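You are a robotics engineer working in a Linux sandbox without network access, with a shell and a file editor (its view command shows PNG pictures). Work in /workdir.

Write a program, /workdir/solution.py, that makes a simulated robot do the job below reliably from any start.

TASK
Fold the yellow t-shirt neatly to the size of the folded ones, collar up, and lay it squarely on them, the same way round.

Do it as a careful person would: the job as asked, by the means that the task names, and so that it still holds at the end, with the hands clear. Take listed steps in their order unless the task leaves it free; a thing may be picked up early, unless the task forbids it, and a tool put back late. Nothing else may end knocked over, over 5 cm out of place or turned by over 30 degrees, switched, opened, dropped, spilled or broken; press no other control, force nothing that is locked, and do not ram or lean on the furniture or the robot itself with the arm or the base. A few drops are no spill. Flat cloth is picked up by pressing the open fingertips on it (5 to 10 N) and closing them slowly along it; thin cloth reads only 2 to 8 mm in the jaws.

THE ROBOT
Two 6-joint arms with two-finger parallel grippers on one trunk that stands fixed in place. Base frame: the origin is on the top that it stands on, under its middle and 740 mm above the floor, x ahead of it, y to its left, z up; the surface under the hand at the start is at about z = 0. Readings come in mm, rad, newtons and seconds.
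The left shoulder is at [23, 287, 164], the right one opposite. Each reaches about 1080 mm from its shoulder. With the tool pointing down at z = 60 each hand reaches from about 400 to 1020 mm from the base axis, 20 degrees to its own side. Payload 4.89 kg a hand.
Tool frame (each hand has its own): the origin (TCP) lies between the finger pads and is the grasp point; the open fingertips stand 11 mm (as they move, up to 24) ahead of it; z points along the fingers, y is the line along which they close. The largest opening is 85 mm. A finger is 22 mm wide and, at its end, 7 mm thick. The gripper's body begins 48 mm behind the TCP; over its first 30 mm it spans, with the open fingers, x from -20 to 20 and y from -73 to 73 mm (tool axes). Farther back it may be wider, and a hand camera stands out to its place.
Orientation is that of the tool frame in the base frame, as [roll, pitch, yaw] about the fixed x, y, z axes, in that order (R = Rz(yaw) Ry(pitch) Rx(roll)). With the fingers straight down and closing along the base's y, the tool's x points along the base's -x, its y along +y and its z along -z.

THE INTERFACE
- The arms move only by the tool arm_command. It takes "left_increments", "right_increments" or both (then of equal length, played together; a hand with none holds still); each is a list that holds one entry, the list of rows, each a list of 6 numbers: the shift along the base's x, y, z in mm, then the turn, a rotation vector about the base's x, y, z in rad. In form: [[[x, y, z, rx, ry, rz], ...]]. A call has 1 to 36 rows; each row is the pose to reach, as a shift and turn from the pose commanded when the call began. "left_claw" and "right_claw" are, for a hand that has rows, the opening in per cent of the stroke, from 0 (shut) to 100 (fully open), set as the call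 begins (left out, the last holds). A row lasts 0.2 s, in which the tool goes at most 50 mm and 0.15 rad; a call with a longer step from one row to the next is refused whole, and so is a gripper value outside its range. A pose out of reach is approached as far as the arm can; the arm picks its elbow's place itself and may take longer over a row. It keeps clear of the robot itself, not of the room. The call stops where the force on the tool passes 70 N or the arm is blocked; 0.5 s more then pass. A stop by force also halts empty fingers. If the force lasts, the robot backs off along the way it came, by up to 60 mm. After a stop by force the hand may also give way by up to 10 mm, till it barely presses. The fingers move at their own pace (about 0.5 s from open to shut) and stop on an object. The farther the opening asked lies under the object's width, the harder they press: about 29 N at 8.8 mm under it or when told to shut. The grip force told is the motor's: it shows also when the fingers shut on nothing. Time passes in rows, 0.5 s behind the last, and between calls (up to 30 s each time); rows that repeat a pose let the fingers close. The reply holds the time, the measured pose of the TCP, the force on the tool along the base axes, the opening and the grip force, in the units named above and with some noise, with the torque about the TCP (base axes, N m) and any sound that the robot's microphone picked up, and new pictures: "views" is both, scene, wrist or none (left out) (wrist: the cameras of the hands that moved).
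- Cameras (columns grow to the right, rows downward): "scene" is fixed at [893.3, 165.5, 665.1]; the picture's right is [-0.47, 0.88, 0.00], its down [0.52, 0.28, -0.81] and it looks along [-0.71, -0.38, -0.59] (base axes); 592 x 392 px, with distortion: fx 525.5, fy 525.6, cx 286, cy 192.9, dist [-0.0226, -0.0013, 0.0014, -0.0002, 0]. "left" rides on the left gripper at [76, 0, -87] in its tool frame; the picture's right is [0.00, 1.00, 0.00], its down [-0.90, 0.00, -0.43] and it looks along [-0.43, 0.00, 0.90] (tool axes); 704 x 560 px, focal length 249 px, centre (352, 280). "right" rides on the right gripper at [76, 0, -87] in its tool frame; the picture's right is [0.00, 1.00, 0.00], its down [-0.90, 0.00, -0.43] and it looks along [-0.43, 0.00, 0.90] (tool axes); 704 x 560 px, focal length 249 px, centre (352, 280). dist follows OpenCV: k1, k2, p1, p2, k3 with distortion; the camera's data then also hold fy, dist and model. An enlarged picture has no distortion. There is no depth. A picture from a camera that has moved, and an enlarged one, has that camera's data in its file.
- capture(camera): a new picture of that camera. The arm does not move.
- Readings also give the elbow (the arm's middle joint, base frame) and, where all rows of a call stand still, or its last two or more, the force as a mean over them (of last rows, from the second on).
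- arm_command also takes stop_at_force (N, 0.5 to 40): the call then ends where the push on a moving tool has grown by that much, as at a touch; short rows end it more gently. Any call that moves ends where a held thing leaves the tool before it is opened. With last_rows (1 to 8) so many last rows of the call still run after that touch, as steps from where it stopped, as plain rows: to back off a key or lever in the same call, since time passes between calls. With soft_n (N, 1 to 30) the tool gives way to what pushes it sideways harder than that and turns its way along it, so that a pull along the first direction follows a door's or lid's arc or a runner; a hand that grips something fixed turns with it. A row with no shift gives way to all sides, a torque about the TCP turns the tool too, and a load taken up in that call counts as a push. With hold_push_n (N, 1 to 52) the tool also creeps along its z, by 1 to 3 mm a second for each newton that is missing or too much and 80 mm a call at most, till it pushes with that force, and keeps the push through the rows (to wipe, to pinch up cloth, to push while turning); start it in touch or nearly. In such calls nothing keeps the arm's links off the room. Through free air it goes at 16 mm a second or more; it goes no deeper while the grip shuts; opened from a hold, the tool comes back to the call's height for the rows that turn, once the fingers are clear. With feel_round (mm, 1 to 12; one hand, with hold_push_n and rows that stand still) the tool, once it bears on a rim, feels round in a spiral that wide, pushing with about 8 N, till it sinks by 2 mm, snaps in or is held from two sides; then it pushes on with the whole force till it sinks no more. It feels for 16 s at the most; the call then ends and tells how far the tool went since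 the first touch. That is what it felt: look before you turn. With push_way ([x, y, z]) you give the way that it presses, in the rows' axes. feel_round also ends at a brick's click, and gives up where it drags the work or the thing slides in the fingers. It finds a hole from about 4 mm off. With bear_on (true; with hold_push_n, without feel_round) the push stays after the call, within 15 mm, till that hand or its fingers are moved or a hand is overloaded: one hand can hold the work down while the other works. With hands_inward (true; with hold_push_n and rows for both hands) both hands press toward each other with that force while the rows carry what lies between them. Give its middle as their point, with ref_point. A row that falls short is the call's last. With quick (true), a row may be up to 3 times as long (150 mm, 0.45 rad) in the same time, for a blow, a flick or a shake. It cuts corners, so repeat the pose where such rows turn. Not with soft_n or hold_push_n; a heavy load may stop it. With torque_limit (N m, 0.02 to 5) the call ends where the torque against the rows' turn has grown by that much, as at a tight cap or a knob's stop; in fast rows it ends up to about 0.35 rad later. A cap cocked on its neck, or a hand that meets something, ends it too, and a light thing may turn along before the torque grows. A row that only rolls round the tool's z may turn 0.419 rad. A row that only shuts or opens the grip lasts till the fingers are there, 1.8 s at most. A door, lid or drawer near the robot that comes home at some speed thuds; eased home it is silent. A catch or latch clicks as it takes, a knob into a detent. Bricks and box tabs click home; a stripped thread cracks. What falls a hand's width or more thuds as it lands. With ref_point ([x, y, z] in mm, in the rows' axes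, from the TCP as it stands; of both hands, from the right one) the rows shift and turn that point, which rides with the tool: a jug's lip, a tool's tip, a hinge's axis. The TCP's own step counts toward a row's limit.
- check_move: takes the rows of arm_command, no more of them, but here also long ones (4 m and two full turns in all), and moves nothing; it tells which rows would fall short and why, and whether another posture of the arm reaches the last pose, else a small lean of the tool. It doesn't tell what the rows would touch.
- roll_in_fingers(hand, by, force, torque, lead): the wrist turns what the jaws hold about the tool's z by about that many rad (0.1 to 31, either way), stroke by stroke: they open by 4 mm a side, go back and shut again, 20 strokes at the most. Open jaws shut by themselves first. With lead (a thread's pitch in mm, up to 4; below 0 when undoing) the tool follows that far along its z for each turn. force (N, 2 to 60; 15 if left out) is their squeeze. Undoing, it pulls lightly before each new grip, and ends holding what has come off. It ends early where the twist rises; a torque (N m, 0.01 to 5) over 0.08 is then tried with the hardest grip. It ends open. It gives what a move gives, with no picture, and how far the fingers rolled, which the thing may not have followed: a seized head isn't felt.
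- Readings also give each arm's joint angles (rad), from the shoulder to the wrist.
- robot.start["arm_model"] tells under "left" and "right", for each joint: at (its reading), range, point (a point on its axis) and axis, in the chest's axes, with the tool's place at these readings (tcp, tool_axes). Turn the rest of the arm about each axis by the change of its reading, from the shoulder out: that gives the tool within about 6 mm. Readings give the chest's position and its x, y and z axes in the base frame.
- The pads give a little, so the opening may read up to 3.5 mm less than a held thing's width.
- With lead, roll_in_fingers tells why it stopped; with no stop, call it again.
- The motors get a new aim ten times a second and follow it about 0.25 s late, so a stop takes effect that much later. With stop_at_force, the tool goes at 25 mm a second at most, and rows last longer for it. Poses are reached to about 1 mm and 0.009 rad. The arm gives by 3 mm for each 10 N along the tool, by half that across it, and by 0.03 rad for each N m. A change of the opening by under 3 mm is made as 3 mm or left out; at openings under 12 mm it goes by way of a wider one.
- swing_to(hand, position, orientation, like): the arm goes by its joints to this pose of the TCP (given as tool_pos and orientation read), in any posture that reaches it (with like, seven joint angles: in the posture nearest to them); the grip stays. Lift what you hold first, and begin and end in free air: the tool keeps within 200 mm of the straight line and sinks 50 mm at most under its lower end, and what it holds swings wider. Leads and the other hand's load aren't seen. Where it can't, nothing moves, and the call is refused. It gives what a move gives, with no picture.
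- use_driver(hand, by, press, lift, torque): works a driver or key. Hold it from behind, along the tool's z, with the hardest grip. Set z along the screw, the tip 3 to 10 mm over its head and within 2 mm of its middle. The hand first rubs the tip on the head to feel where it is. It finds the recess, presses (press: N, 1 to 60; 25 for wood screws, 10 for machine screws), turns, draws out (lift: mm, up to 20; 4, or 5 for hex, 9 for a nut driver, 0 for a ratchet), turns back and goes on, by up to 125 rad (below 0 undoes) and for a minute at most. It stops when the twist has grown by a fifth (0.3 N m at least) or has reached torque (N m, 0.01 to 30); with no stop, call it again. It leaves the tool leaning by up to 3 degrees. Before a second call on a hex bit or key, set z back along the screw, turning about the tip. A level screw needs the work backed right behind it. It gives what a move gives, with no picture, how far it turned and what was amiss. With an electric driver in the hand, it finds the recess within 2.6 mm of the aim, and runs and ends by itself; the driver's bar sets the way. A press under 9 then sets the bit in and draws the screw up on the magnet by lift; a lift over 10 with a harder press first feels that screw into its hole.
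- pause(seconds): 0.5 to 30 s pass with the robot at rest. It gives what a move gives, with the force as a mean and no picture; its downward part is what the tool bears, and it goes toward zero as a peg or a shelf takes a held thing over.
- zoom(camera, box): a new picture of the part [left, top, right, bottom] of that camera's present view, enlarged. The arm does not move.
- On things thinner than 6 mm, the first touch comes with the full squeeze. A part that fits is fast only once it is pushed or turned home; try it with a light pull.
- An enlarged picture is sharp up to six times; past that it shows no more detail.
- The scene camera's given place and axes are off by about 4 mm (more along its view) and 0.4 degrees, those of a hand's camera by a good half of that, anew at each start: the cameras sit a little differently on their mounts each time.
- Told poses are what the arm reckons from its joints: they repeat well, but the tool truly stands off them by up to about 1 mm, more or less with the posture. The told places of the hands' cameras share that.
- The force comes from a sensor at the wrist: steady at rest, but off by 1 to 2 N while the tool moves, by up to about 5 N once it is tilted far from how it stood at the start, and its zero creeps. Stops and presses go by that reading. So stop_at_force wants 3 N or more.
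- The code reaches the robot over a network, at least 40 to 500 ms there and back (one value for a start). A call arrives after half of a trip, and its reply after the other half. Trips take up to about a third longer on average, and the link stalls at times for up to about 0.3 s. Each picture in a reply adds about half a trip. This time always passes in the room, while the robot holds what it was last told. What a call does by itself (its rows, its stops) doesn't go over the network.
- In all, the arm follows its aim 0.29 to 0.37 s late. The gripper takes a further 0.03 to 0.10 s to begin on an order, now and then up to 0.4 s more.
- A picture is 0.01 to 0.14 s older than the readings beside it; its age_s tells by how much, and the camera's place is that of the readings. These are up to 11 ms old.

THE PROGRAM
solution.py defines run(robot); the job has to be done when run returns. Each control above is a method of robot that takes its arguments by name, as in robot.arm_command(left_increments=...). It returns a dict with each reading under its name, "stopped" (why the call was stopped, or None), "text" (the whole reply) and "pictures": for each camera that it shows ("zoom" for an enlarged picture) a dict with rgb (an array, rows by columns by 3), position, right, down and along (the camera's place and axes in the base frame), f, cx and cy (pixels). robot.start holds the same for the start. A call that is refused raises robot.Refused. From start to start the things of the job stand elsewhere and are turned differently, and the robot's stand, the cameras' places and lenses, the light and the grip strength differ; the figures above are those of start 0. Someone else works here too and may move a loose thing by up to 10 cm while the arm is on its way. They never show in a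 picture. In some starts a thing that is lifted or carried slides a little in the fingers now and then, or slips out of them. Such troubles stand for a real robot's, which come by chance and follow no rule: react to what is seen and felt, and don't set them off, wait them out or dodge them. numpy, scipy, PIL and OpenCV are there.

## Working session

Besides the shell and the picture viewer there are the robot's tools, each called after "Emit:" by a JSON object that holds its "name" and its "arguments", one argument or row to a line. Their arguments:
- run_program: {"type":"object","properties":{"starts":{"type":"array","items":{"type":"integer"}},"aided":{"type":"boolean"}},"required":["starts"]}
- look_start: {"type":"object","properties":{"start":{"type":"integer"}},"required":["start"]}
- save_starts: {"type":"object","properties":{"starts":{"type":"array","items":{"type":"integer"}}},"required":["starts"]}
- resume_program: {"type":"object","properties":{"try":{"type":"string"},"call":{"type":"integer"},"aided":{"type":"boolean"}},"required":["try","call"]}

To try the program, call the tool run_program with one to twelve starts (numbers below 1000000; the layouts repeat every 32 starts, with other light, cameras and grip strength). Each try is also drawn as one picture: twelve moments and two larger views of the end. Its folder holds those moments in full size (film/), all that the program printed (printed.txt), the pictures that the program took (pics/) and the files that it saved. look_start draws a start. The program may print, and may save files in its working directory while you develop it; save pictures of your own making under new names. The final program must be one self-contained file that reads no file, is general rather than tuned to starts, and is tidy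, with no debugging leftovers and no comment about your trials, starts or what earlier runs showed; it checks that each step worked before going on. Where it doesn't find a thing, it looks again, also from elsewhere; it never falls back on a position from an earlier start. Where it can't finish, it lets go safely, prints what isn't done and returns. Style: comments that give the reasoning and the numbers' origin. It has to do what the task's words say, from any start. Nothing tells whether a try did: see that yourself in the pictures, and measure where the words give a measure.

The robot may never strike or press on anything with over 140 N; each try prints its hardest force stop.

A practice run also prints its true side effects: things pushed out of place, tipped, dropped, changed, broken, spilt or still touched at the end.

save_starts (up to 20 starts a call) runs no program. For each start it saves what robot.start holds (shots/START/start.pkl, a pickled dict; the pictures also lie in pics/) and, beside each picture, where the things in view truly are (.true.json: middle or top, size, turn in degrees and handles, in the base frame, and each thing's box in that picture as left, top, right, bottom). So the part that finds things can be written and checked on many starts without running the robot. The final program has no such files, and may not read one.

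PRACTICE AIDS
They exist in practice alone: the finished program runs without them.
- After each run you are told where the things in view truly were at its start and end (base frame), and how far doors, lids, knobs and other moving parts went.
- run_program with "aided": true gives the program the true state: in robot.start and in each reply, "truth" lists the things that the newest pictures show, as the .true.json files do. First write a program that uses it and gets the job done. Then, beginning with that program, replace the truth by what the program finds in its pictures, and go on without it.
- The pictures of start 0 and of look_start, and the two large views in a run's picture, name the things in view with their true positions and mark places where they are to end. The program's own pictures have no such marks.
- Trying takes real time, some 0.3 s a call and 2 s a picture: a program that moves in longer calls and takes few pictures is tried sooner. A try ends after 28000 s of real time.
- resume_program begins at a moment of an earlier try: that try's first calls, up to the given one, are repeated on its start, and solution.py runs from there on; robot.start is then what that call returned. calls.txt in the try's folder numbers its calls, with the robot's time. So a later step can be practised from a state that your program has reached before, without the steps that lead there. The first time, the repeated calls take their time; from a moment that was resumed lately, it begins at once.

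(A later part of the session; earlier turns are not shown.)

View /workdir/tmp/a.png

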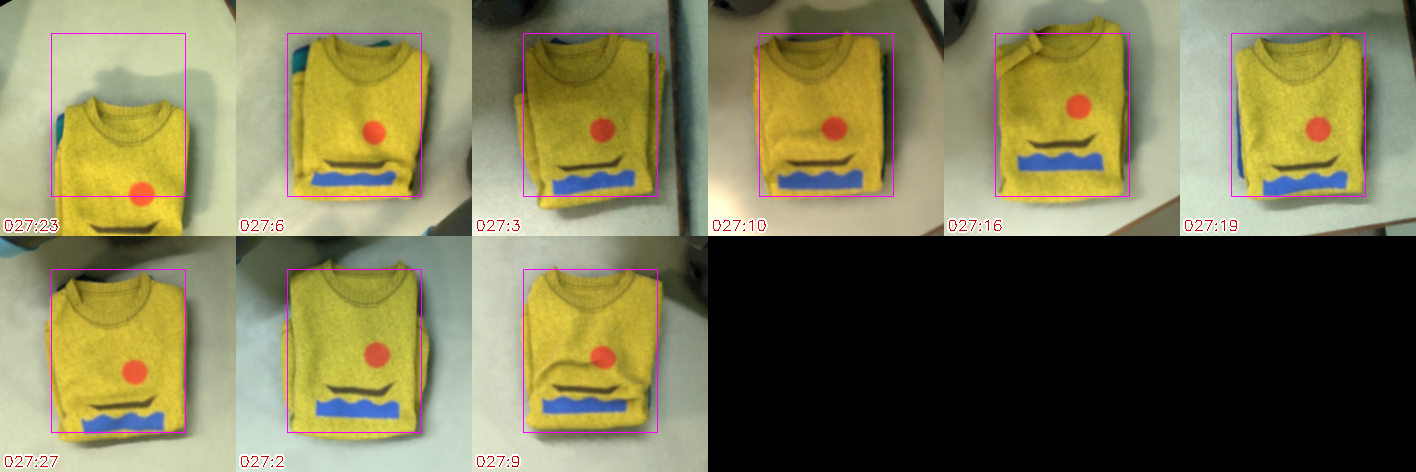

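```bash
cd /workdir; cat dev/stage.py; grep -n '^@' runs/027_start20/log.txt | sed -n 1,45p | cut -c1-200
```

```text
# stage.py RUN starts tag[,tag] : the picture before each log line '@ tag', turned so that the collar is up if a frame is known
import sys,re; sys.path.insert(0,'dev')
from util import *
exec(open('src/p0_head.py').read()+open('src/p2_see.py').read())
run=sys.argv[1]; o=dict(w=230,half=170,z=12,cols=6); o.update({a.split('=')[0]:int(a.split('=')[1]) for a in sys.argv[4:]}); ims=[];lab=[]
for k in sys.argv[2].split(','):
    d=f'runs/{run}_start{k}'; L=open(d+'/log.txt').read().splitlines(); ps=sorted(glob.glob(d+'/pics/*zoom.png'))
    for tag in sys.argv[3].split(','):
        tag,_,which=tag.partition(':'); r=[i for i,l in enumerate(L) if l.startswith('@ '+tag)]
        for i in (r if which=='*' else [r[int(which or -1)]] if r else []):
            n=sum(' zoom ' in l for l in L[:i]); sp=[l for l in L[:i+1] if l.startswith('@ spread')]
            a=np.radians(float(sp[-1].split('angle=')[1].split()[0])); c=load(ps[n-1]); rgb,seen=top_view(c,o['z']); m=largest(yellow(rgb)&seen)
            P=Frame((0,0),a).local(GRID[m]); F=Frame(Frame((0,0),a).place((P.min(0)+P.max(0))/2),a); h=o['half']
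            U,V=np.meshgrid(np.linspace(-h,h,o['w'])*o.get('ar',100)/100,np.linspace(-h,h,o['w'])); U=cv2.resize(U,(o['w']*o.get('ar',100)//100,o['w'])); V=cv2.resize(V,U.shape[::-1]); uv=project(c,np.insert(F.place(np.stack([U,V],-1)),2,o['z'],-1)).astype(np.float32)
            im=cv2.remap(np.asarray(c['rgb']),uv[...,0],uv[...,1],cv2.INTER_AREA); ims.append(np.clip(im*(195/np.percentile(rgb[m][:,0],90)),0,255).astype(np.uint8)); lab.append(f'{k} {tag}')
sheet(ims,o['cols'],'tmp/a.png',labels=lab)
10:@ room table=[[-220, -900], [458, 724]] pile=[247, 600] angle=4.1 size=[190, 229] cpu=1
11:@ goals slide=0 n=28 best=[[21, 90, 237, -19], [21, 270, 237, 19], [26, 255, 224, 20]] cpu=13
20:@ spread score=209.7 area=34476.0 misfit=10.9 print=0.0 at=[211, 23] angle=67.8 cpu=14
27:@ tips tips=[[284, 24], [312, 150], [240, 232], [136, 226], [72, 188]] high=[41, 24, 41, 39, 29] pair=(1, 4) cpu=14
28:@ lay cost=0.8 fold=None angle=90.0 at=[247, -263] cpu=18
40:@ spread score=497.1 area=119688.0 misfit=0.8 print=0.0 at=[392, -37] angle=224.7 cpu=19
41:@ lay cost=0.3 fold=1.5 angle=270.0 at=[237, 226] cpu=146
53:@ spread score=371.0 area=129752.0 misfit=0.8 print=0.0 at=[234, 229] angle=269.3 cpu=147
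54:@ side side=1 spots=[[188, 96], [126, 390]] cpu=152
55:@ plan gap=30.5 cost=0.0 yaw=[[-92, -92], [88, 88]] end=[[227, 134, 15], [267, -163, 15]] lean=[[-1, -15], [-1, -15]] cpu=152
66:@ neck misfit=1.0 shift=[0, -5] cpu=153
67:@ side side=1 spots=[] cpu=153
68:@ side side=-1 spots=[[164, 124], [132, 404]] cpu=153
69:@ plan gap=17.6 cost=0.3 yaw=[[-92, -92], [88, 88]] end=[[219, 106, 22], [174, -173, 22]] lean=[[1, 15], [1, 15]] cpu=153
80:@ neck misfit=1.0 shift=[-2, -5] cpu=153
81:@ side side=-1 spots=[] cpu=153
82:@ strip length=425.0 widths=[[-79, 78], [-78, 80], [-78, 87], [-87, 86]] cpu=153
83:@ plan gap=17.4 cost=0.9 yaw=[[-4, -4], [-4, -4]] end=[[299, 165, 24], [168, 195, 24]] lean=[[12, 21], [7, 4]] cpu=155
98:@ package ends=[222, 221] length=216.8 u=[[-107, 90], [-99, 92], [-88, 91]] cpu=158
99:@ noplan  cpu=160
100:@ noplan  cpu=163
101:@ noplan  cpu=165
102:@ noplan  cpu=166
103:@ noplan  cpu=169
104:@ noplan  cpu=170
105:@ plan gap=6.0 cost=2.1 yaw=[[-4, -88], [-4, -88]] end=[[345, 667, 142], [350, 539, 142]] lean=[[32, 0], [43, 25]] cpu=172
111:@ landing  cpu=172
122:@ result off=[-13, -6, 25, -3] size=[230, 233] u=[[107, 119], [101, 111], [84, 98]] stick=10.5 neck=10.0 misfit=1.5 print=2724.0 bare=0.0 flaw=the shirt is not the size of the others pile=[247, 59
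123:@ package ends=[226, 224] length=229.3 u=[[-109, 121], [-101, 113], [-84, 98]] cpu=173
124:@ noplan  cpu=175
125:@ noplan  cpu=178
126:@ noplan  cpu=180
127:@ noplan  cpu=182
128:@ noplan  cpu=186
129:@ noplan  cpu=189
130:@ noplan  cpu=193
131:@ noplan  cpu=195
135:@ noplan  cpu=196
136:@ plan gap=16.7 cost=0.4 yaw=[[86, 86]] end=[[237, -226, 10]] lean=[[4, 7]] cpu=196
143:@ plan gap=6.6 cost=1.8 yaw=[[131, 131]] end=[[237, -226, 10]] lean=[[0, 50]] cpu=196
150:@ plan gap=10.3 cost=1.0 yaw=[[41, 41]] end=[[237, -226, 10]] lean=[[0, 16]] cpu=197
162:@ spread score=228.6 area=48768.0 misfit=3.2 print=0.0 at=[335, 95] angle=189.2 cpu=197
169:@ tips tips=[[248, -218], [306, -100], [324, -58], [244, 192], [146, 58]] high=[5, 15, 18, 13, 7] pair=(0, 3) cpu=198
170:@ lay cost=0.7 fold=None angle=90.0 at=[247, -238] cpu=200
182:@ spread score=256.8 area=84676.0 misfit=8.6 print=0.0 at=[282, -55] angle=219.7 cpu=201
```

```bash
cd /workdir; python3 dev/stage.py 027 20 spread:2,strip,package:0,result,spread:6,spread:8,spread:9,spread:10,spread:12,spread:14,spread:18,spread:-1 half=280 w=250; grep '^@ \(spread\|lay\|tips\|inj\|side\|strip\)' runs/027_start5/log.txt | cut -c1-140
```

```text
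@ spread score=221.2 area=34680.0 misfit=237.4 print=0.0 at=[543, 525] angle=62.6 cpu=11
@ tips tips=[[324, 112], [368, 234], [320, 314], [206, 332], [134, 304]] high=[39, 25, 35, 41, 25] pair=(1, 4) cpu=11
@ lay cost=0.9 fold=None angle=90.0 at=[295, -288] cpu=14
@ spread score=493.9 area=117432.0 misfit=1.2 print=0.0 at=[441, -57] angle=222.7 cpu=15
@ lay cost=0.1 fold=0.6 angle=270.0 at=[285, 201] cpu=36
@ injected
@ spread score=216.4 area=49656.0 misfit=3.0 print=0.0 at=[39, -158] angle=18.4 cpu=37
@ tips tips=[[26, -112], [112, -240], [252, -208], [114, 162]] high=[21, 25, 20, 19] pair=(2, 3) cpu=37
@ lay cost=0.5 fold=None angle=90.0 at=[295, -238] cpu=38
@ spread score=197.8 area=76220.0 misfit=6.8 print=0.0 at=[68, -159] angle=346.8 cpu=39
@ tips tips=[[40, -224], [508, -246], [524, -176], [232, 4]] high=[17, 16, 13, 13] pair=(0, 2) cpu=40
@ lay cost=0.6 fold=None angle=90.0 at=[295, -263] cpu=44
@ spread score=349.8 area=82080.0 misfit=1.2 print=0.0 at=[409, -115] angle=228.5 cpu=45
@ lay cost=0.3 fold=0.6 angle=285.0 at=[242, 270] cpu=45
@ spread score=400.7 area=124448.0 misfit=1.5 print=2948.0 at=[238, 277] angle=286.6 cpu=46
@ lay cost=0.4 fold=0.5 angle=105.0 at=[326, -245] cpu=53
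@ spread score=316.3 area=98156.0 misfit=4.2 print=0.0 at=[344, 100] angle=242.9 cpu=54
@ tips tips=[[156, -236], [496, -152], [408, 94], [102, 70]] high=[0, 0, 0, 0] pair=(1, 3) cpu=54
@ lay cost=1.1 fold=None angle=90.0 at=[295, -238] cpu=66
@ spread score=406.4 area=86944.0 misfit=1.6 print=0.0 at=[139, -41] angle=317.8 cpu=66
@ lay cost=0.6 fold=0.5 angle=255.0 at=[326, 270] cpu=67
@ spread score=322.0 area=120948.0 misfit=1.8 print=0.0 at=[347, 267] angle=236.6 cpu=68
@ lay cost=0.4 fold=0.5 angle=255.0 at=[326, 220] cpu=69
@ spread score=291.7 area=124172.0 misfit=8.0 print=0.0 at=[90, -101] angle=27.1 cpu=70
@ tips tips=[[50, -72], [318, -206], [494, 108], [370, 214], [268, 240], [94, 202]] high=[0, 0, 0, 0, 0, 0] pair=(0, 2) cpu=71
@ lay cost=0.6 fold=None angle=90.0 at=[295, -238] cpu=76
@ spread score=382.0 area=102716.0 misfit=1.2 print=0.0 at=[461, -42] angle=222.8 cpu=77
@ lay cost=0.3 fold=0.6 angle=270.0 at=[285, 226] cpu=77
@ spread score=447.6 area=141096.0 misfit=1.2 print=0.0 at=[300, 227] angle=267.3 cpu=78
@ side side=1 spots=[[204, 129], [141, 408]] cpu=80
```

View /workdir/tmp/a.png

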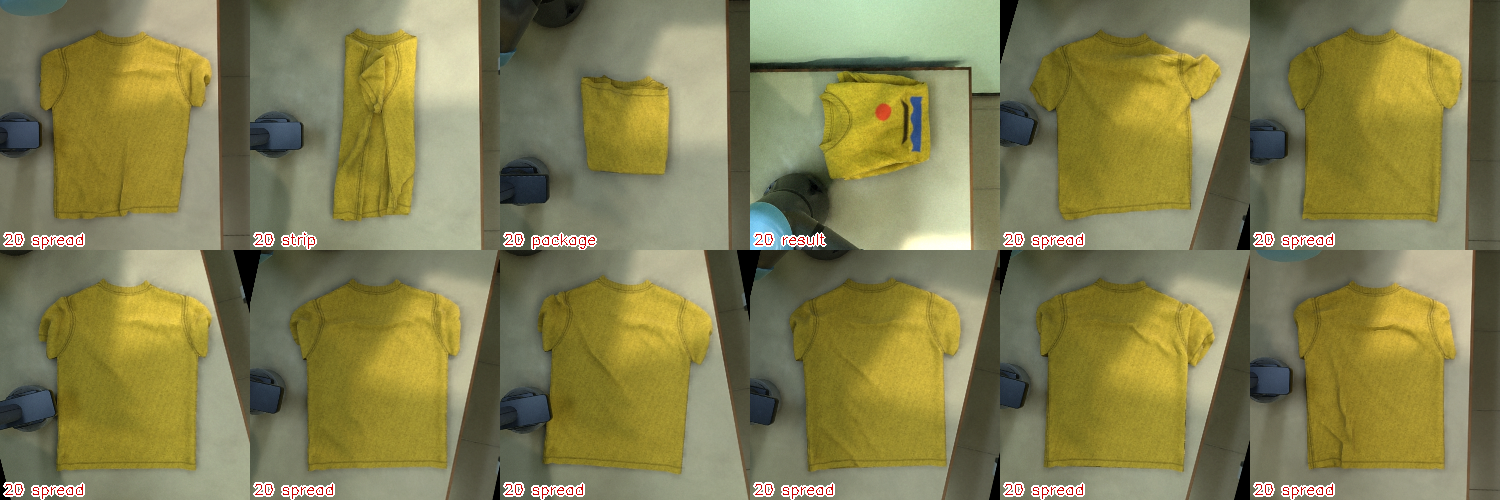

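```bash
cd /workdir; for d in runs/027_start{20,23,6,3,10,16,19,27,2,9}; do echo "== $d"; awk '/^@ strip/{s=$0} /^@ package/{p=$0;n=0} /^@ noplan/{n++} /^@ plan/{pl=$0} /^@ result/{print s; print p; print n, pl; print $0; exit}' $d/log.txt | sed 's/cpu=.*//; s/print=.*//' | cut -c1-170; done
```

```text
== runs/027_start20
@ strip length=425.0 widths=[[-79, 78], [-78, 80], [-78, 87], [-87, 86]] 
@ package ends=[222, 221] length=216.8 u=[[-107, 90], [-99, 92], [-88, 91]] 
6 @ plan gap=6.0 cost=2.1 yaw=[[-4, -88], [-4, -88]] end=[[345, 667, 142], [350, 539, 142]] lean=[[32, 0], [43, 25]] 
@ result off=[-13, -6, 25, -3] size=[230, 233] u=[[107, 119], [101, 111], [84, 98]] stick=10.5 neck=10.0 misfit=1.5 
== runs/027_start23
@ strip length=424.1 widths=[[-83, 82], [-82, 80], [-79, 82], [-82, 82]] 
@ package ends=[231, 224] length=217.9 u=[[-86, 84], [-86, 87], [-85, 86]] 
1 @ plan gap=6.9 cost=1.7 yaw=[[-20, -119], [160, 61]] end=[[442, 615, 142], [374, 493, 142]] lean=[[8, 15], [24, 0]] 
@ result off=[7, -1, 5, 4] size=[189, 236] u=[[79, 100], [88, 97], [86, 90]] stick=4.1 neck=8.0 misfit=1.0 
== runs/027_start6
@ strip length=423.5 widths=[[-77, 77], [-80, 77], [-82, 83], [-86, 85]] 
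@ package ends=[224, 225] length=217.5 u=[[-87, 85], [-86, 89], [-83, 89]] 
0 @ plan gap=18.2 cost=1.1 yaw=[[-93, -121], [87, 59]] end=[[205, -134, 142], [133, -257, 142]] lean=[[-35, -20], [-31, 54]] 
@ result off=[6, 4, 12, 6] size=[195, 232] u=[[80, 105], [86, 101], [83, 86]] stick=7.2 neck=10.0 misfit=1.1 
== runs/027_start3
@ strip length=422.8 widths=[[-72, 71], [-72, 72], [-78, 76], [-89, 90]] 
@ package ends=[221, 220] length=214.3 u=[[-90, 91], [-88, 88], [-84, 83]] 
1 @ plan gap=7.7 cost=1.7 yaw=[[-4, -92], [-4, -92]] end=[[375, 614, 142], [371, 478, 142]] lean=[[31, 54], [21, 12]] 
@ result off=[-11, 1, 11, 14] size=[213, 245] u=[[89, 105], [101, 99], [89, 93]] stick=6.4 neck=-18.0 misfit=0.9 
== runs/027_start10
@ strip length=426.4 widths=[[-77, 76], [-76, 76], [-78, 80], [-80, 81]] 
@ package ends=[223, 228] length=213.8 u=[[-75, 87], [-76, 92], [-76, 89]] 
0 @ plan gap=19.1 cost=0.4 yaw=[[-16, -118], [164, 62]] end=[[440, 439, 142], [376, 320, 142]] lean=[[8, 15], [12, 21]] 
@ result off=[-10, -3, -12, 2] size=[186, 235] u=[[100, 79], [100, 80], [91, 80]] stick=4.3 neck=-12.0 misfit=1.7 
== runs/027_start16
@ strip length=403.5 widths=[[-83, 84], [-83, 79], [-83, 81], [-84, 87]] 
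@ package ends=[213, 223] length=215.9 u=[[-90, 82], [-82, 91], [-76, 96]] 
0 @ plan gap=19.1 cost=0.8 yaw=[[-12, -119], [168, 61]] end=[[435, 537, 142], [365, 412, 142]] lean=[[9, 15], [16, 28]] 
@ result off=[0, -23, -4, 7] size=[187, 261] u=[[93, 86], [88, 92], [88, 85]] stick=4.6 neck=12.0 misfit=5.9 
== runs/027_start19
@ strip length=423.3 widths=[[-79, 79], [-77, 79], [-77, 80], [-79, 78]] 
@ package ends=[224, 221] length=215.1 u=[[-83, 78], [-83, 82], [-83, 82]] 
0 @ plan gap=17.9 cost=0.4 yaw=[[-31, -97], [149, 83]] end=[[480, 399, 142], [463, 264, 142]] lean=[[21, 12], [21, 12]] 
@ result off=[7, -1, -1, 0] size=[183, 230] u=[[86, 94], [85, 87], [84, 82]] stick=7.4 neck=-4.0 misfit=1.2 
== runs/027_start27
@ strip length=423.5 widths=[[-83, 82], [-84, 83], [-86, 84], [-84, 86]] 
@ package ends=[221, 220] length=211.8 u=[[-83, 90], [-84, 94], [-85, 94]] 
0 @ plan gap=11.8 cost=1.2 yaw=[[-5, -106], [-5, -106]] end=[[397, 378, 142], [357, 235, 142]] lean=[[20, 35], [14, 8]] 
@ result off=[-7, 6, 2, 12] size=[199, 236] u=[[94, 96], [100, 94], [90, 93]] stick=6.0 neck=-8.0 misfit=2.6 
== runs/027_start2
@ strip length=420.6 widths=[[-76, 76], [-77, 74], [-81, 79], [-92, 87]] 
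@ package ends=[235, 235] length=227.4 u=[[-100, 83], [-100, 90], [-89, 89]] 
0 @ plan gap=20.0 cost=0.4 yaw=[[-32, -119], [148, 61]] end=[[428, 348, 142], [355, 220, 142]] lean=[[9, 15], [9, 15]] 
@ result off=[-7, -14, 10, 9] size=[207, 252] u=[[86, 89], [102, 105], [97, 92]] stick=4.7 neck=14.0 misfit=1.2 
== runs/027_start9
@ strip length=425.4 widths=[[-78, 78], [-83, 79], [-89, 81], [-81, 83]] 
@ package ends=[218, 220] length=212.1 u=[[-78, 86], [-81, 89], [-84, 88]] 
0 @ plan gap=15.8 cost=0.7 yaw=[[0, 115], [0, 115]] end=[[336, 381, 142], [395, 252, 142]] lean=[[14, 8], [21, 12]] 
@ result off=[-2, 0, 7, -3] size=[198, 226] u=[[94, 100], [94, 91], [85, 79]] stick=11.3 neck=-2.0 misfit=1.0 
```

```bash
cd /workdir; python3 dev/stage.py 027 23,6,3,10,16,19,27,2,9,20 spread:-1,strip,package:0 half=250 w=250 ar=66 cols=9
```

```text
(no output)
```

View /workdir/tmp/a.png

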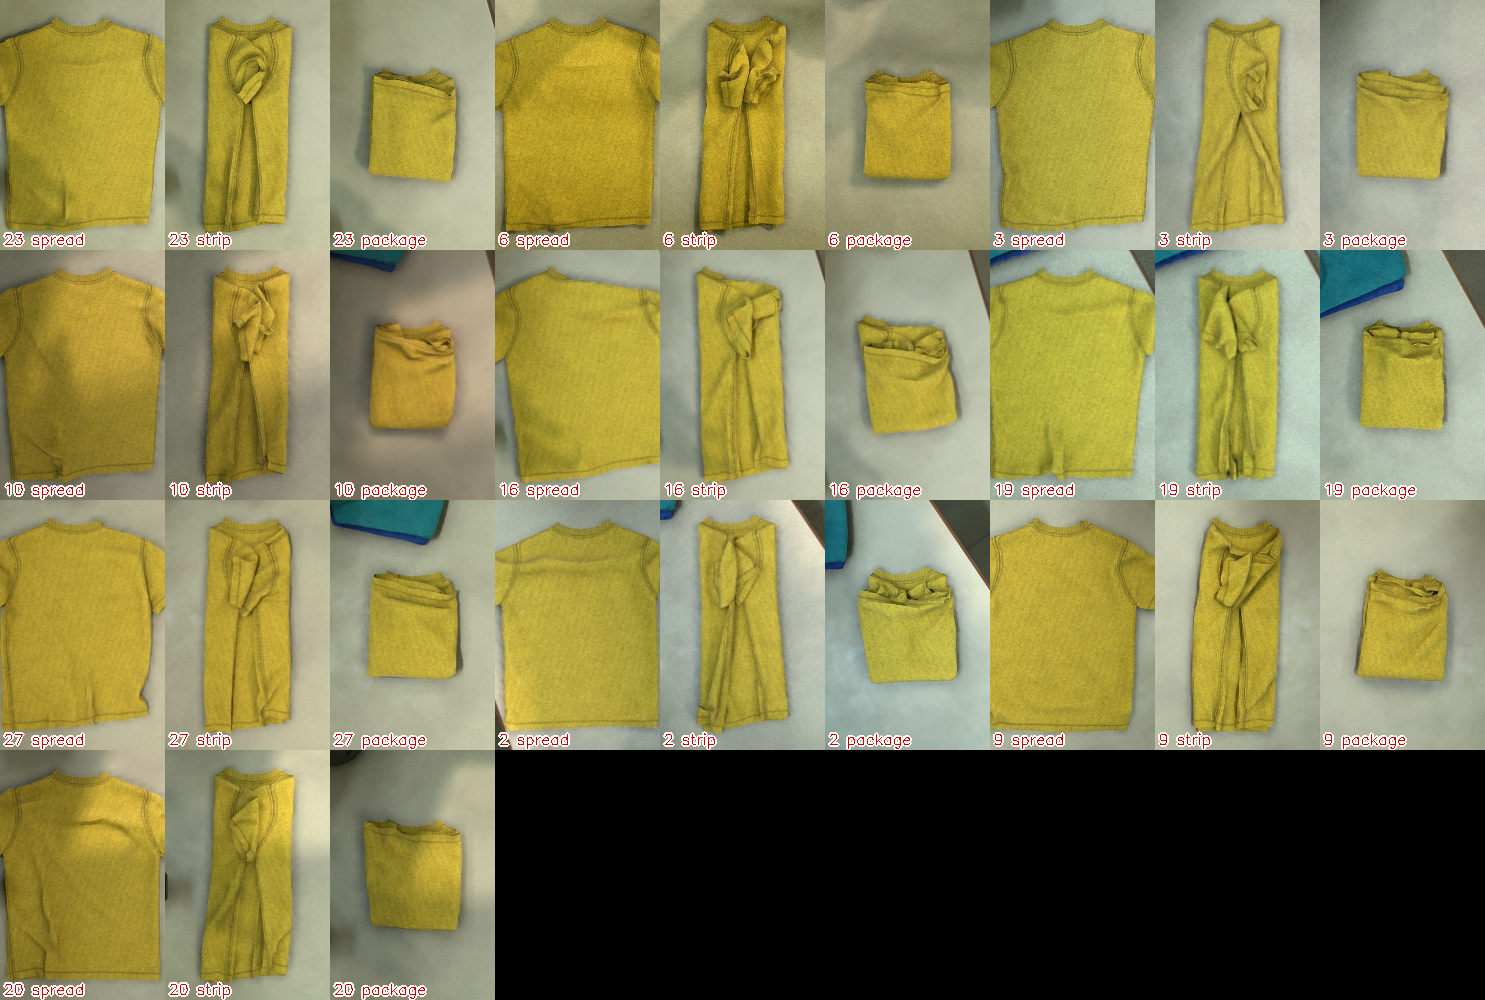

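```bash
cd /workdir; for k in 3 2 16 19; do echo "== $k"; awk '/^@ spread/{s=NR} {L[NR]=$0} /^@ package/{for(i=s;i<=NR;i++) if (L[i]~/^@/ || L[i]~/hold_push|claw/) print L[i]; exit}' runs/027_start$k/log.txt | sed 's/cpu=.*//; s/real [0-9/]* t [0-9.]* //' | grep -v "'claw': 47\|spots=\[\]" | cut -c1-170; done
```

```text
== 3
@ spread score=336.0 area=131988.0 misfit=0.8 print=0.0 at=[289, 236] angle=268.5 
@ side side=1 spots=[[172, 119], [131, 390]] 
@ plan gap=50.4 cost=0.0 yaw=[[-92, -92], [88, 88]] end=[[295, 116, 15], [314, -156, 15]] lean=[[-1, -15], [-1, -15]] 
  #36 arm_ 2r {'claw': 31} | l [456, 110, 42] F[0, 0, 1] o26.3 | r [404, -160, 43] F[-1, 1, 1] o26.3 
  #38 arm_ 1r {'hold_push_n': 7, 'claw': 0} | l [457, 109, 28] F[-1, 0, 7] o7.2 | r [404, -159, 26] F[-2, 0, 8] o2.9 
  #40 arm_ 1r {'claw': 31} | l [288, 117, 36] F[1, 0, 1] o26.3 | r [308, -156, 36] F[0, 0, 1] o25.6 
@ neck misfit=1.0 shift=[6, 4] 
@ side side=-1 spots=[[183, 114], [131, 404]] 
@ plan gap=18.2 cost=0.3 yaw=[[-93, -93], [87, 87]] end=[[296, 118, 22], [226, -169, 22]] lean=[[1, 15], [1, 15]] 
  #45 arm_ 2r {'claw': 31} | l [106, 127, 43] F[0, -1, 0] o26.3 | r [142, -161, 43] F[0, 0, 2] o25.6 
  #47 arm_ 1r {'hold_push_n': 7, 'claw': 0} | l [106, 127, 28] F[0, 0, 7] o7.6 | r [142, -163, 27] F[0, 0, 4] o2.2 
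  #49 arm_ 1r {'claw': 31} | l [301, 117, 44] F[-1, -1, 0] o25.9 | r [232, -170, 43] F[-1, 0, 1] o25.9 
@ neck misfit=1.5 shift=[0, 1] 
@ strip length=422.8 widths=[[-72, 71], [-72, 72], [-78, 76], [-89, 90]] 
@ plan gap=18.4 cost=0.4 yaw=[[-3, -3], [177, 177]] end=[[224, 191, 24], [366, 164, 24]] lean=[[-14, 8], [-21, 12]] 
  #54 arm_ 2r {'claw': 35} | l [202, -182, 54] F[0, 0, 0] o29.9 | r [352, -172, 55] F[-1, 0, 0] o29.9 
  #56 arm_ 3r {'hold_push_n': 8} | l [203, -182, 27] F[0, 0, 8] o29.9 | r [352, -172, 27] F[0, -1, 8] o30.2 
  #57 arm_ 1r {'hold_push_n': 7, 'claw': 0} | l [203, -182, 28] F[0, 1, 8] o4.0 | r [352, -172, 28] F[0, 2, 7] o4.0 
  #59 arm_ 1r {'claw': 31} | l [227, 197, 44] F[1, -1, 1] o25.9 | r [369, 172, 44] F[1, 0, 1] o25.6 
@ package ends=[221, 220] length=214.3 u=[[-90, 91], [-88, 88], [-84, 83]] 
== 2
@ spread score=331.1 area=128856.0 misfit=0.7 print=0.0 at=[447, 143] angle=236.1 
@ side side=1 spots=[[180, 145], [131, 389]] 
@ plan gap=32.8 cost=0.0 yaw=[[57, 57], [57, 57]] end=[[373, 19, 15], [273, -208, 15]] lean=[[-8, -13], [-8, -13]] 
  #36 arm_ 2r {'claw': 31} | l [520, -75, 42] F[0, 0, 0] o26.2 | r [348, -256, 41] F[0, 0, 1] o25.5 
  #38 arm_ 1r {'hold_push_n': 7, 'claw': 0} | l [521, -76, 28] F[-1, 1, 7] o7.3 | r [348, -256, 26] F[-2, 0, 7] o2.4 
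  #40 arm_ 1r {'claw': 31} | l [367, 22, 35] F[0, 0, 0] o25.5 | r [267, -204, 36] F[0, 0, 1] o25.9 
@ neck misfit=0.8 shift=[2, 1] 
@ side side=-1 spots=[[156, 117], [124, 409]] 
@ plan gap=19.1 cost=0.1 yaw=[[57, 57], [57, 57]] end=[[367, 55, 22], [181, -173, 22]] lean=[[8, 13], [8, 13]] 
  #45 arm_ 2r {'claw': 31} | l [253, 128, 42] F[0, 0, 0] o25.5 | r [122, -133, 42] F[0, 0, 1] o25.9 
  #47 arm_ 1r {'hold_push_n': 7, 'claw': 0} | l [253, 128, 29] F[0, 0, 6] o3.8 | r [123, -135, 27] F[-1, -1, 7] o2.4 
  #49 arm_ 1r {'claw': 31} | l [371, 52, 42] F[0, 0, 0] o25.9 | r [185, -176, 44] F[0, 1, 1] o26.2 
@ neck misfit=1.3 shift=[-8, -1] 
@ strip length=420.6 widths=[[-76, 76], [-77, 74], [-81, 79], [-92, 87]] 
@ plan gap=16.1 cost=0.3 yaw=[[-32, -32], [-32, -32]] end=[[359, 138, 24], [468, 49, 24]] lean=[[-32, 0], [-30, 18]] 
  #54 arm_ 2r {'claw': 35} | l [164, -171, 56] F[0, 0, 0] o30.1 | r [296, -232, 54] F[0, 0, 1] o30.4 
  #56 arm_ 3r {'hold_push_n': 8} | l [163, -170, 29] F[0, 1, 7] o30.4 | r [296, -231, 27] F[-1, 0, 7] o30.4 
  #57 arm_ 1r {'hold_push_n': 7, 'claw': 0} | l [164, -171, 30] F[0, -1, 8] o2.8 | r [296, -231, 28] F[0, 2, 7] o4.9 
  #59 arm_ 1r {'claw': 31} | l [358, 151, 42] F[0, 0, 0] o26.2 | r [476, 60, 41] F[0, 1, 0] o25.9 
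@ package ends=[235, 235] length=227.4 u=[[-100, 83], [-100, 90], [-89, 89]] 
== 16
@ spread score=266.7 area=127632.0 misfit=2.4 print=0.0 at=[332, 245] angle=253.0 
@ side side=1 spots=[[174, 108], [134, 376]] 
@ plan gap=50.4 cost=0.0 yaw=[[-103, -103], [77, 77]] end=[[319, 138, 15], [289, -130, 15]] lean=[[-3, -15], [-3, -15]] 
  #46 arm_ 2r {'claw': 31} | l [479, 102, 42] F[0, 0, 0] o26.0 | r [381, -151, 42] F[0, 0, 0] o26.4 
  #48 arm_ 1r {'hold_push_n': 7, 'claw': 0} | l [480, 102, 29] F[1, 0, 8] o2.9 | r [383, -152, 26] F[-1, 0, 9] o2.3 
  #50 arm_ 1r {'claw': 31} | l [312, 140, 36] F[2, -1, 0] o26.4 | r [283, -129, 35] F[-1, 1, 1] o26.4 
@ neck misfit=2.4 shift=[2, 1] 
@ side side=-1 spots=[[183, 77], [133, 392]] 
@ plan gap=18.8 cost=0.4 yaw=[[-103, -103], [77, 77]] end=[[322, 168, 22], [203, -128, 22]] lean=[[3, 15], [3, 15]] 
  #55 arm_ 2r {'claw': 31} | l [136, 203, 44] F[1, -1, 0] o26.4 | r [118, -107, 43] F[0, 0, 0] o26.4 
  #57 arm_ 1r {'hold_push_n': 7, 'claw': 0} | l [136, 203, 28] F[2, -2, 7] o3.6 | r [118, -108, 26] F[1, 0, 6] o2.3 
  #59 arm_ 1r {'claw': 31} | l [328, 168, 44] F[0, 0, 0] o25.6 | r [209, -130, 43] F[0, 0, 0] o26.4 
@ neck misfit=2.6 shift=[2, 0] 
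@ strip length=403.5 widths=[[-83, 84], [-83, 79], [-83, 81], [-84, 87]] 
@ plan gap=23.6 cost=0.3 yaw=[[-15, -15], [165, 165]] end=[[263, 187, 24], [383, 134, 24]] lean=[[-35, 20], [-35, 20]] 
  #64 arm_ 2r {'claw': 35} | l [179, -133, 54] F[2, 0, 0] o29.6 | r [315, -148, 56] F[1, -1, 1] o30.4 
  #66 arm_ 3r {'hold_push_n': 8} | l [178, -133, 26] F[0, 1, 7] o30.0 | r [316, -148, 28] F[0, -1, 9] o30.4 
  #67 arm_ 1r {'hold_push_n': 7, 'claw': 0} | l [178, -133, 27] F[2, 0, 7] o4.0 | r [316, -148, 29] F[1, 0, 7] o4.0 
  #69 arm_ 1r {'claw': 31} | l [270, 200, 40] F[-1, 1, -1] o25.6 | r [390, 147, 40] F[0, 0, 2] o25.6 
@ package ends=[213, 223] length=215.9 u=[[-90, 82], [-82, 91], [-76, 96]] 
== 19
@ spread score=343.9 area=130024.0 misfit=0.8 print=0.0 at=[424, 181] angle=241.0 
@ side side=1 spots=[[194, 102], [127, 397]] 
@ plan gap=43.7 cost=0.0 yaw=[[60, 60], [60, 60]] end=[[365, 97, 15], [266, -186, 15]] lean=[[-7, -13], [-7, -13]] 
  #36 arm_ 2r {'claw': 31} | l [541, -3, 42] F[0, -1, 0] o25.7 | r [337, -226, 42] F[0, -1, 0] o25.9 
  #38 arm_ 1r {'hold_push_n': 7, 'claw': 0} | l [542, -4, 27] F[-1, 0, 8] o2.7 | r [337, -227, 27] F[0, 0, 2] o2.7 
  #40 arm_ 1r {'claw': 31} | l [359, 101, 36] F[1, 0, 0] o25.9 | r [261, -183, 36] F[1, 0, 0] o25.9 
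@ neck misfit=1.1 shift=[2, -1] 
@ side side=-1 spots=[[158, 160], [132, 402]] 
@ plan gap=17.8 cost=0.3 yaw=[[60, 60], [60, 60]] end=[[329, 52, 22], [184, -145, 22]] lean=[[7, 13], [7, 13]] 
  #45 arm_ 2r {'claw': 31} | l [206, 117, 44] F[1, 0, 0] o25.9 | r [110, -102, 42] F[0, 0, 0] o25.9 
  #47 arm_ 1r {'hold_push_n': 7, 'claw': 0} | l [206, 119, 28] F[1, 2, 8] o3.5 | r [109, -102, 27] F[0, 0, 6] o2.7 
  #49 arm_ 1r {'claw': 31} | l [334, 49, 43] F[0, 0, 0] o26.5 | r [190, -148, 43] F[-1, 0, 0] o25.7 
@ neck misfit=0.9 shift=[-4, 2] 
@ strip length=423.3 widths=[[-79, 79], [-77, 79], [-77, 80], [-79, 78]] 
@ plan gap=10.9 cost=0.8 yaw=[[-30, -30], [150, 150]] end=[[345, 166, 24], [443, 105, 24]] lean=[[-30, 17], [-30, 17]] 
  #54 arm_ 2r {'claw': 35} | l [161, -147, 56] F[1, 0, 0] o30.5 | r [267, -204, 54] F[0, 0, 0] o30.5 
  #56 arm_ 3r {'hold_push_n': 8} | l [161, -146, 28] F[0, 1, 9] o30.5 | r [265, -202, 28] F[-1, 0, 6] o30.8 
  #57 arm_ 1r {'hold_push_n': 7, 'claw': 0} | l [161, -146, 28] F[1, 1, 7] o4.3 | r [266, -201, 28] F[0, 0, 6] o4.1 
  #59 arm_ 1r {'claw': 31} | l [351, 178, 40] F[1, -2, 0] o25.9 | r [449, 116, 41] F[0, -2, 0] o25.7 
@ package ends=[224, 221] length=215.1 u=[[-83, 78], [-83, 82], [-83, 82]] 
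```

```bash
cd /workdir; python3 dev/stage.py 027 3,2,20,19,16 spread:-1,neck:0,strip half=235 w=400 ar=75 cols=6
```

```text
(no output)
```

View /workdir/tmp/a.png

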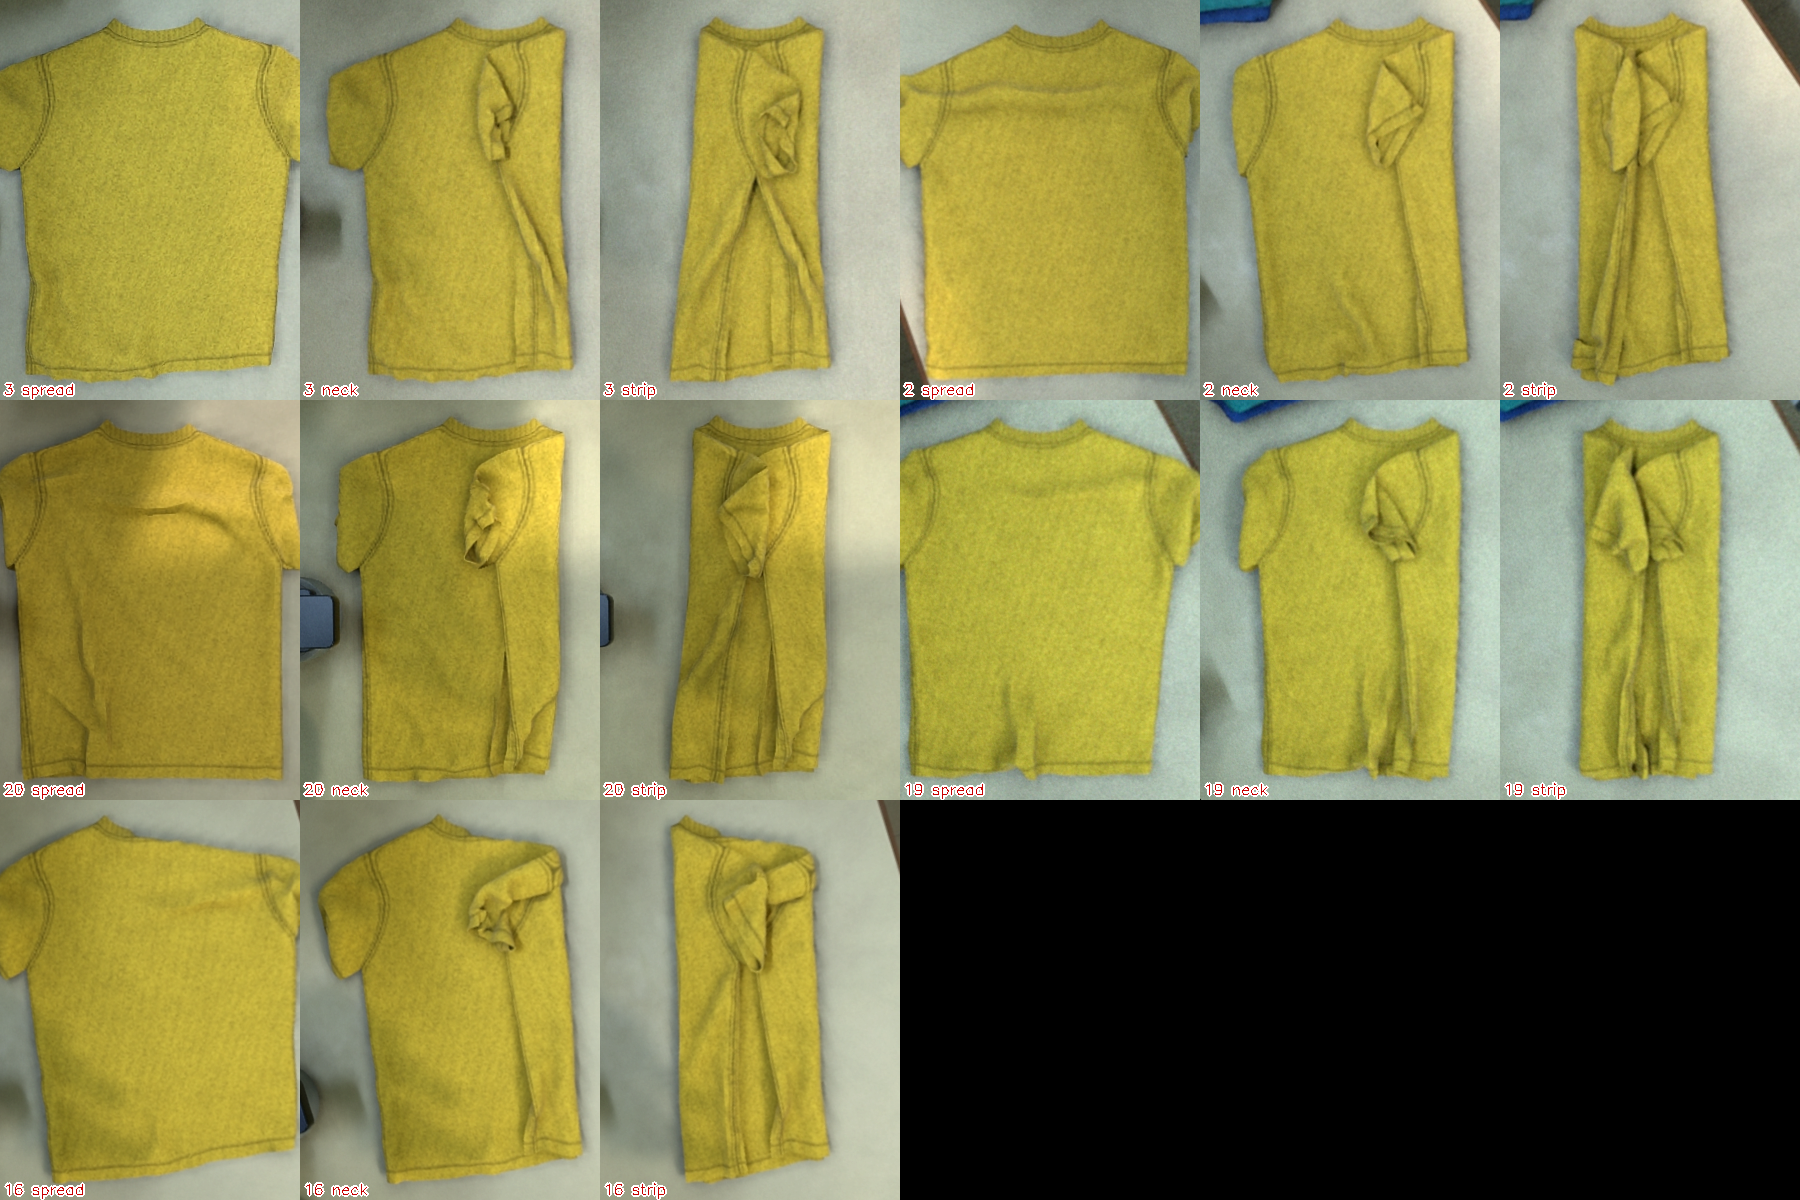

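```bash
cd /workdir; cat dev/endview.py | head -20; python3 dev/endview.py 027 23,6,3,9,16,19; for d in runs/02[0-7]_start*; do awk -v d=$d '/^@ spread/{s=$0} /^@ side/{if(s){split(s,a," "); printf "%s %s %s %s\n", d, a[5], a[4], a[3]; s=""}}' $d/log.txt; done | sort -t= -k2 -n | awk '{print $2}' | uniq -c | tr '\n' ' '; echo;  for d in runs/02[0-7]_start*; do awk -v d=$d '/^@ spread/{s=$0} /^@ side/{if(s){split(s,a," "); printf "%s %s %s %s\n", d, a[5], a[4], a[3]; s=""}}' $d/log.txt; done | sort -t= -k2 -n | tail -12
```

```text
import cv2,glob,numpy as np,sys
ims=[]
for k in sys.argv[2].split(','):
    f=sorted(glob.glob(f'runs/{sys.argv[1]}_start{k}/film/*.png'))[-1]; im=cv2.imread(f)
    b,g,r=[im[...,i].astype(float) for i in range(3)]; m=(b<0.55*g)&(r>0.9*g)&(r<1.4*g)&(g>30); ys,xs=np.nonzero(cv2.erode(m.astype(np.uint8),np.ones((5,5))))
    if len(xs)<50: ims.append(cv2.resize(im,(360,270))); continue
    cx,cy=int(np.median(xs)),int(np.median(ys)); im=cv2.copyMakeBorder(im,200,200,200,200,0); h=int(np.sqrt(len(xs))*1.1); h=min(h,190)
    ims.append(cv2.resize(im[cy+200-int(h*.7):cy+200+int(h*.8),cx+200-h:cx+200+h],(360,270),interpolation=cv2.INTER_CUBIC))
while len(ims)%3: ims.append(0*ims[0])
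cv2.imwrite('tmp/a.png',np.vstack([np.hstack(ims[i:i+3]) for i in range(0,len(ims),3)]))
      1 misfit=0.7      15 misfit=0.8       5 misfit=0.9       6 misfit=1.0       6 misfit=1.1       7 misfit=1.2       6 misfit=1.3       4 misfit=1.4       4 misfit=1.5       3 misfit=1.6       6 misfit=1.7       2 misfit=1.8       4 misfit=1.9       2 misfit=2.0       1 misfit=2.1       1 misfit=2.2       1 misfit=2.3       1 misfit=2.4 
runs/021_start0 misfit=1.8 area=133588.0 score=429.9
runs/021_start31 misfit=1.8 area=137420.0 score=409.4
runs/020_start0 misfit=1.9 area=138456.0 score=439.0
runs/020_start19 misfit=1.9 area=141036.0 score=429.6
runs/022_start0 misfit=1.9 area=142244.0 score=453.2
runs/023_start13 misfit=1.9 area=134752.0 score=360.0
runs/020_start26 misfit=2.0 area=141684.0 score=398.4
runs/027_start27 misfit=2.0 area=130800.0 score=488.8
runs/020_start1 misfit=2.1 area=132232.0 score=397.5
runs/021_start6 misfit=2.2 area=140540.0 score=406.2
runs/022_start29 misfit=2.3 area=142648.0 score=419.7
runs/027_start16 misfit=2.4 area=127632.0 score=266.7
```

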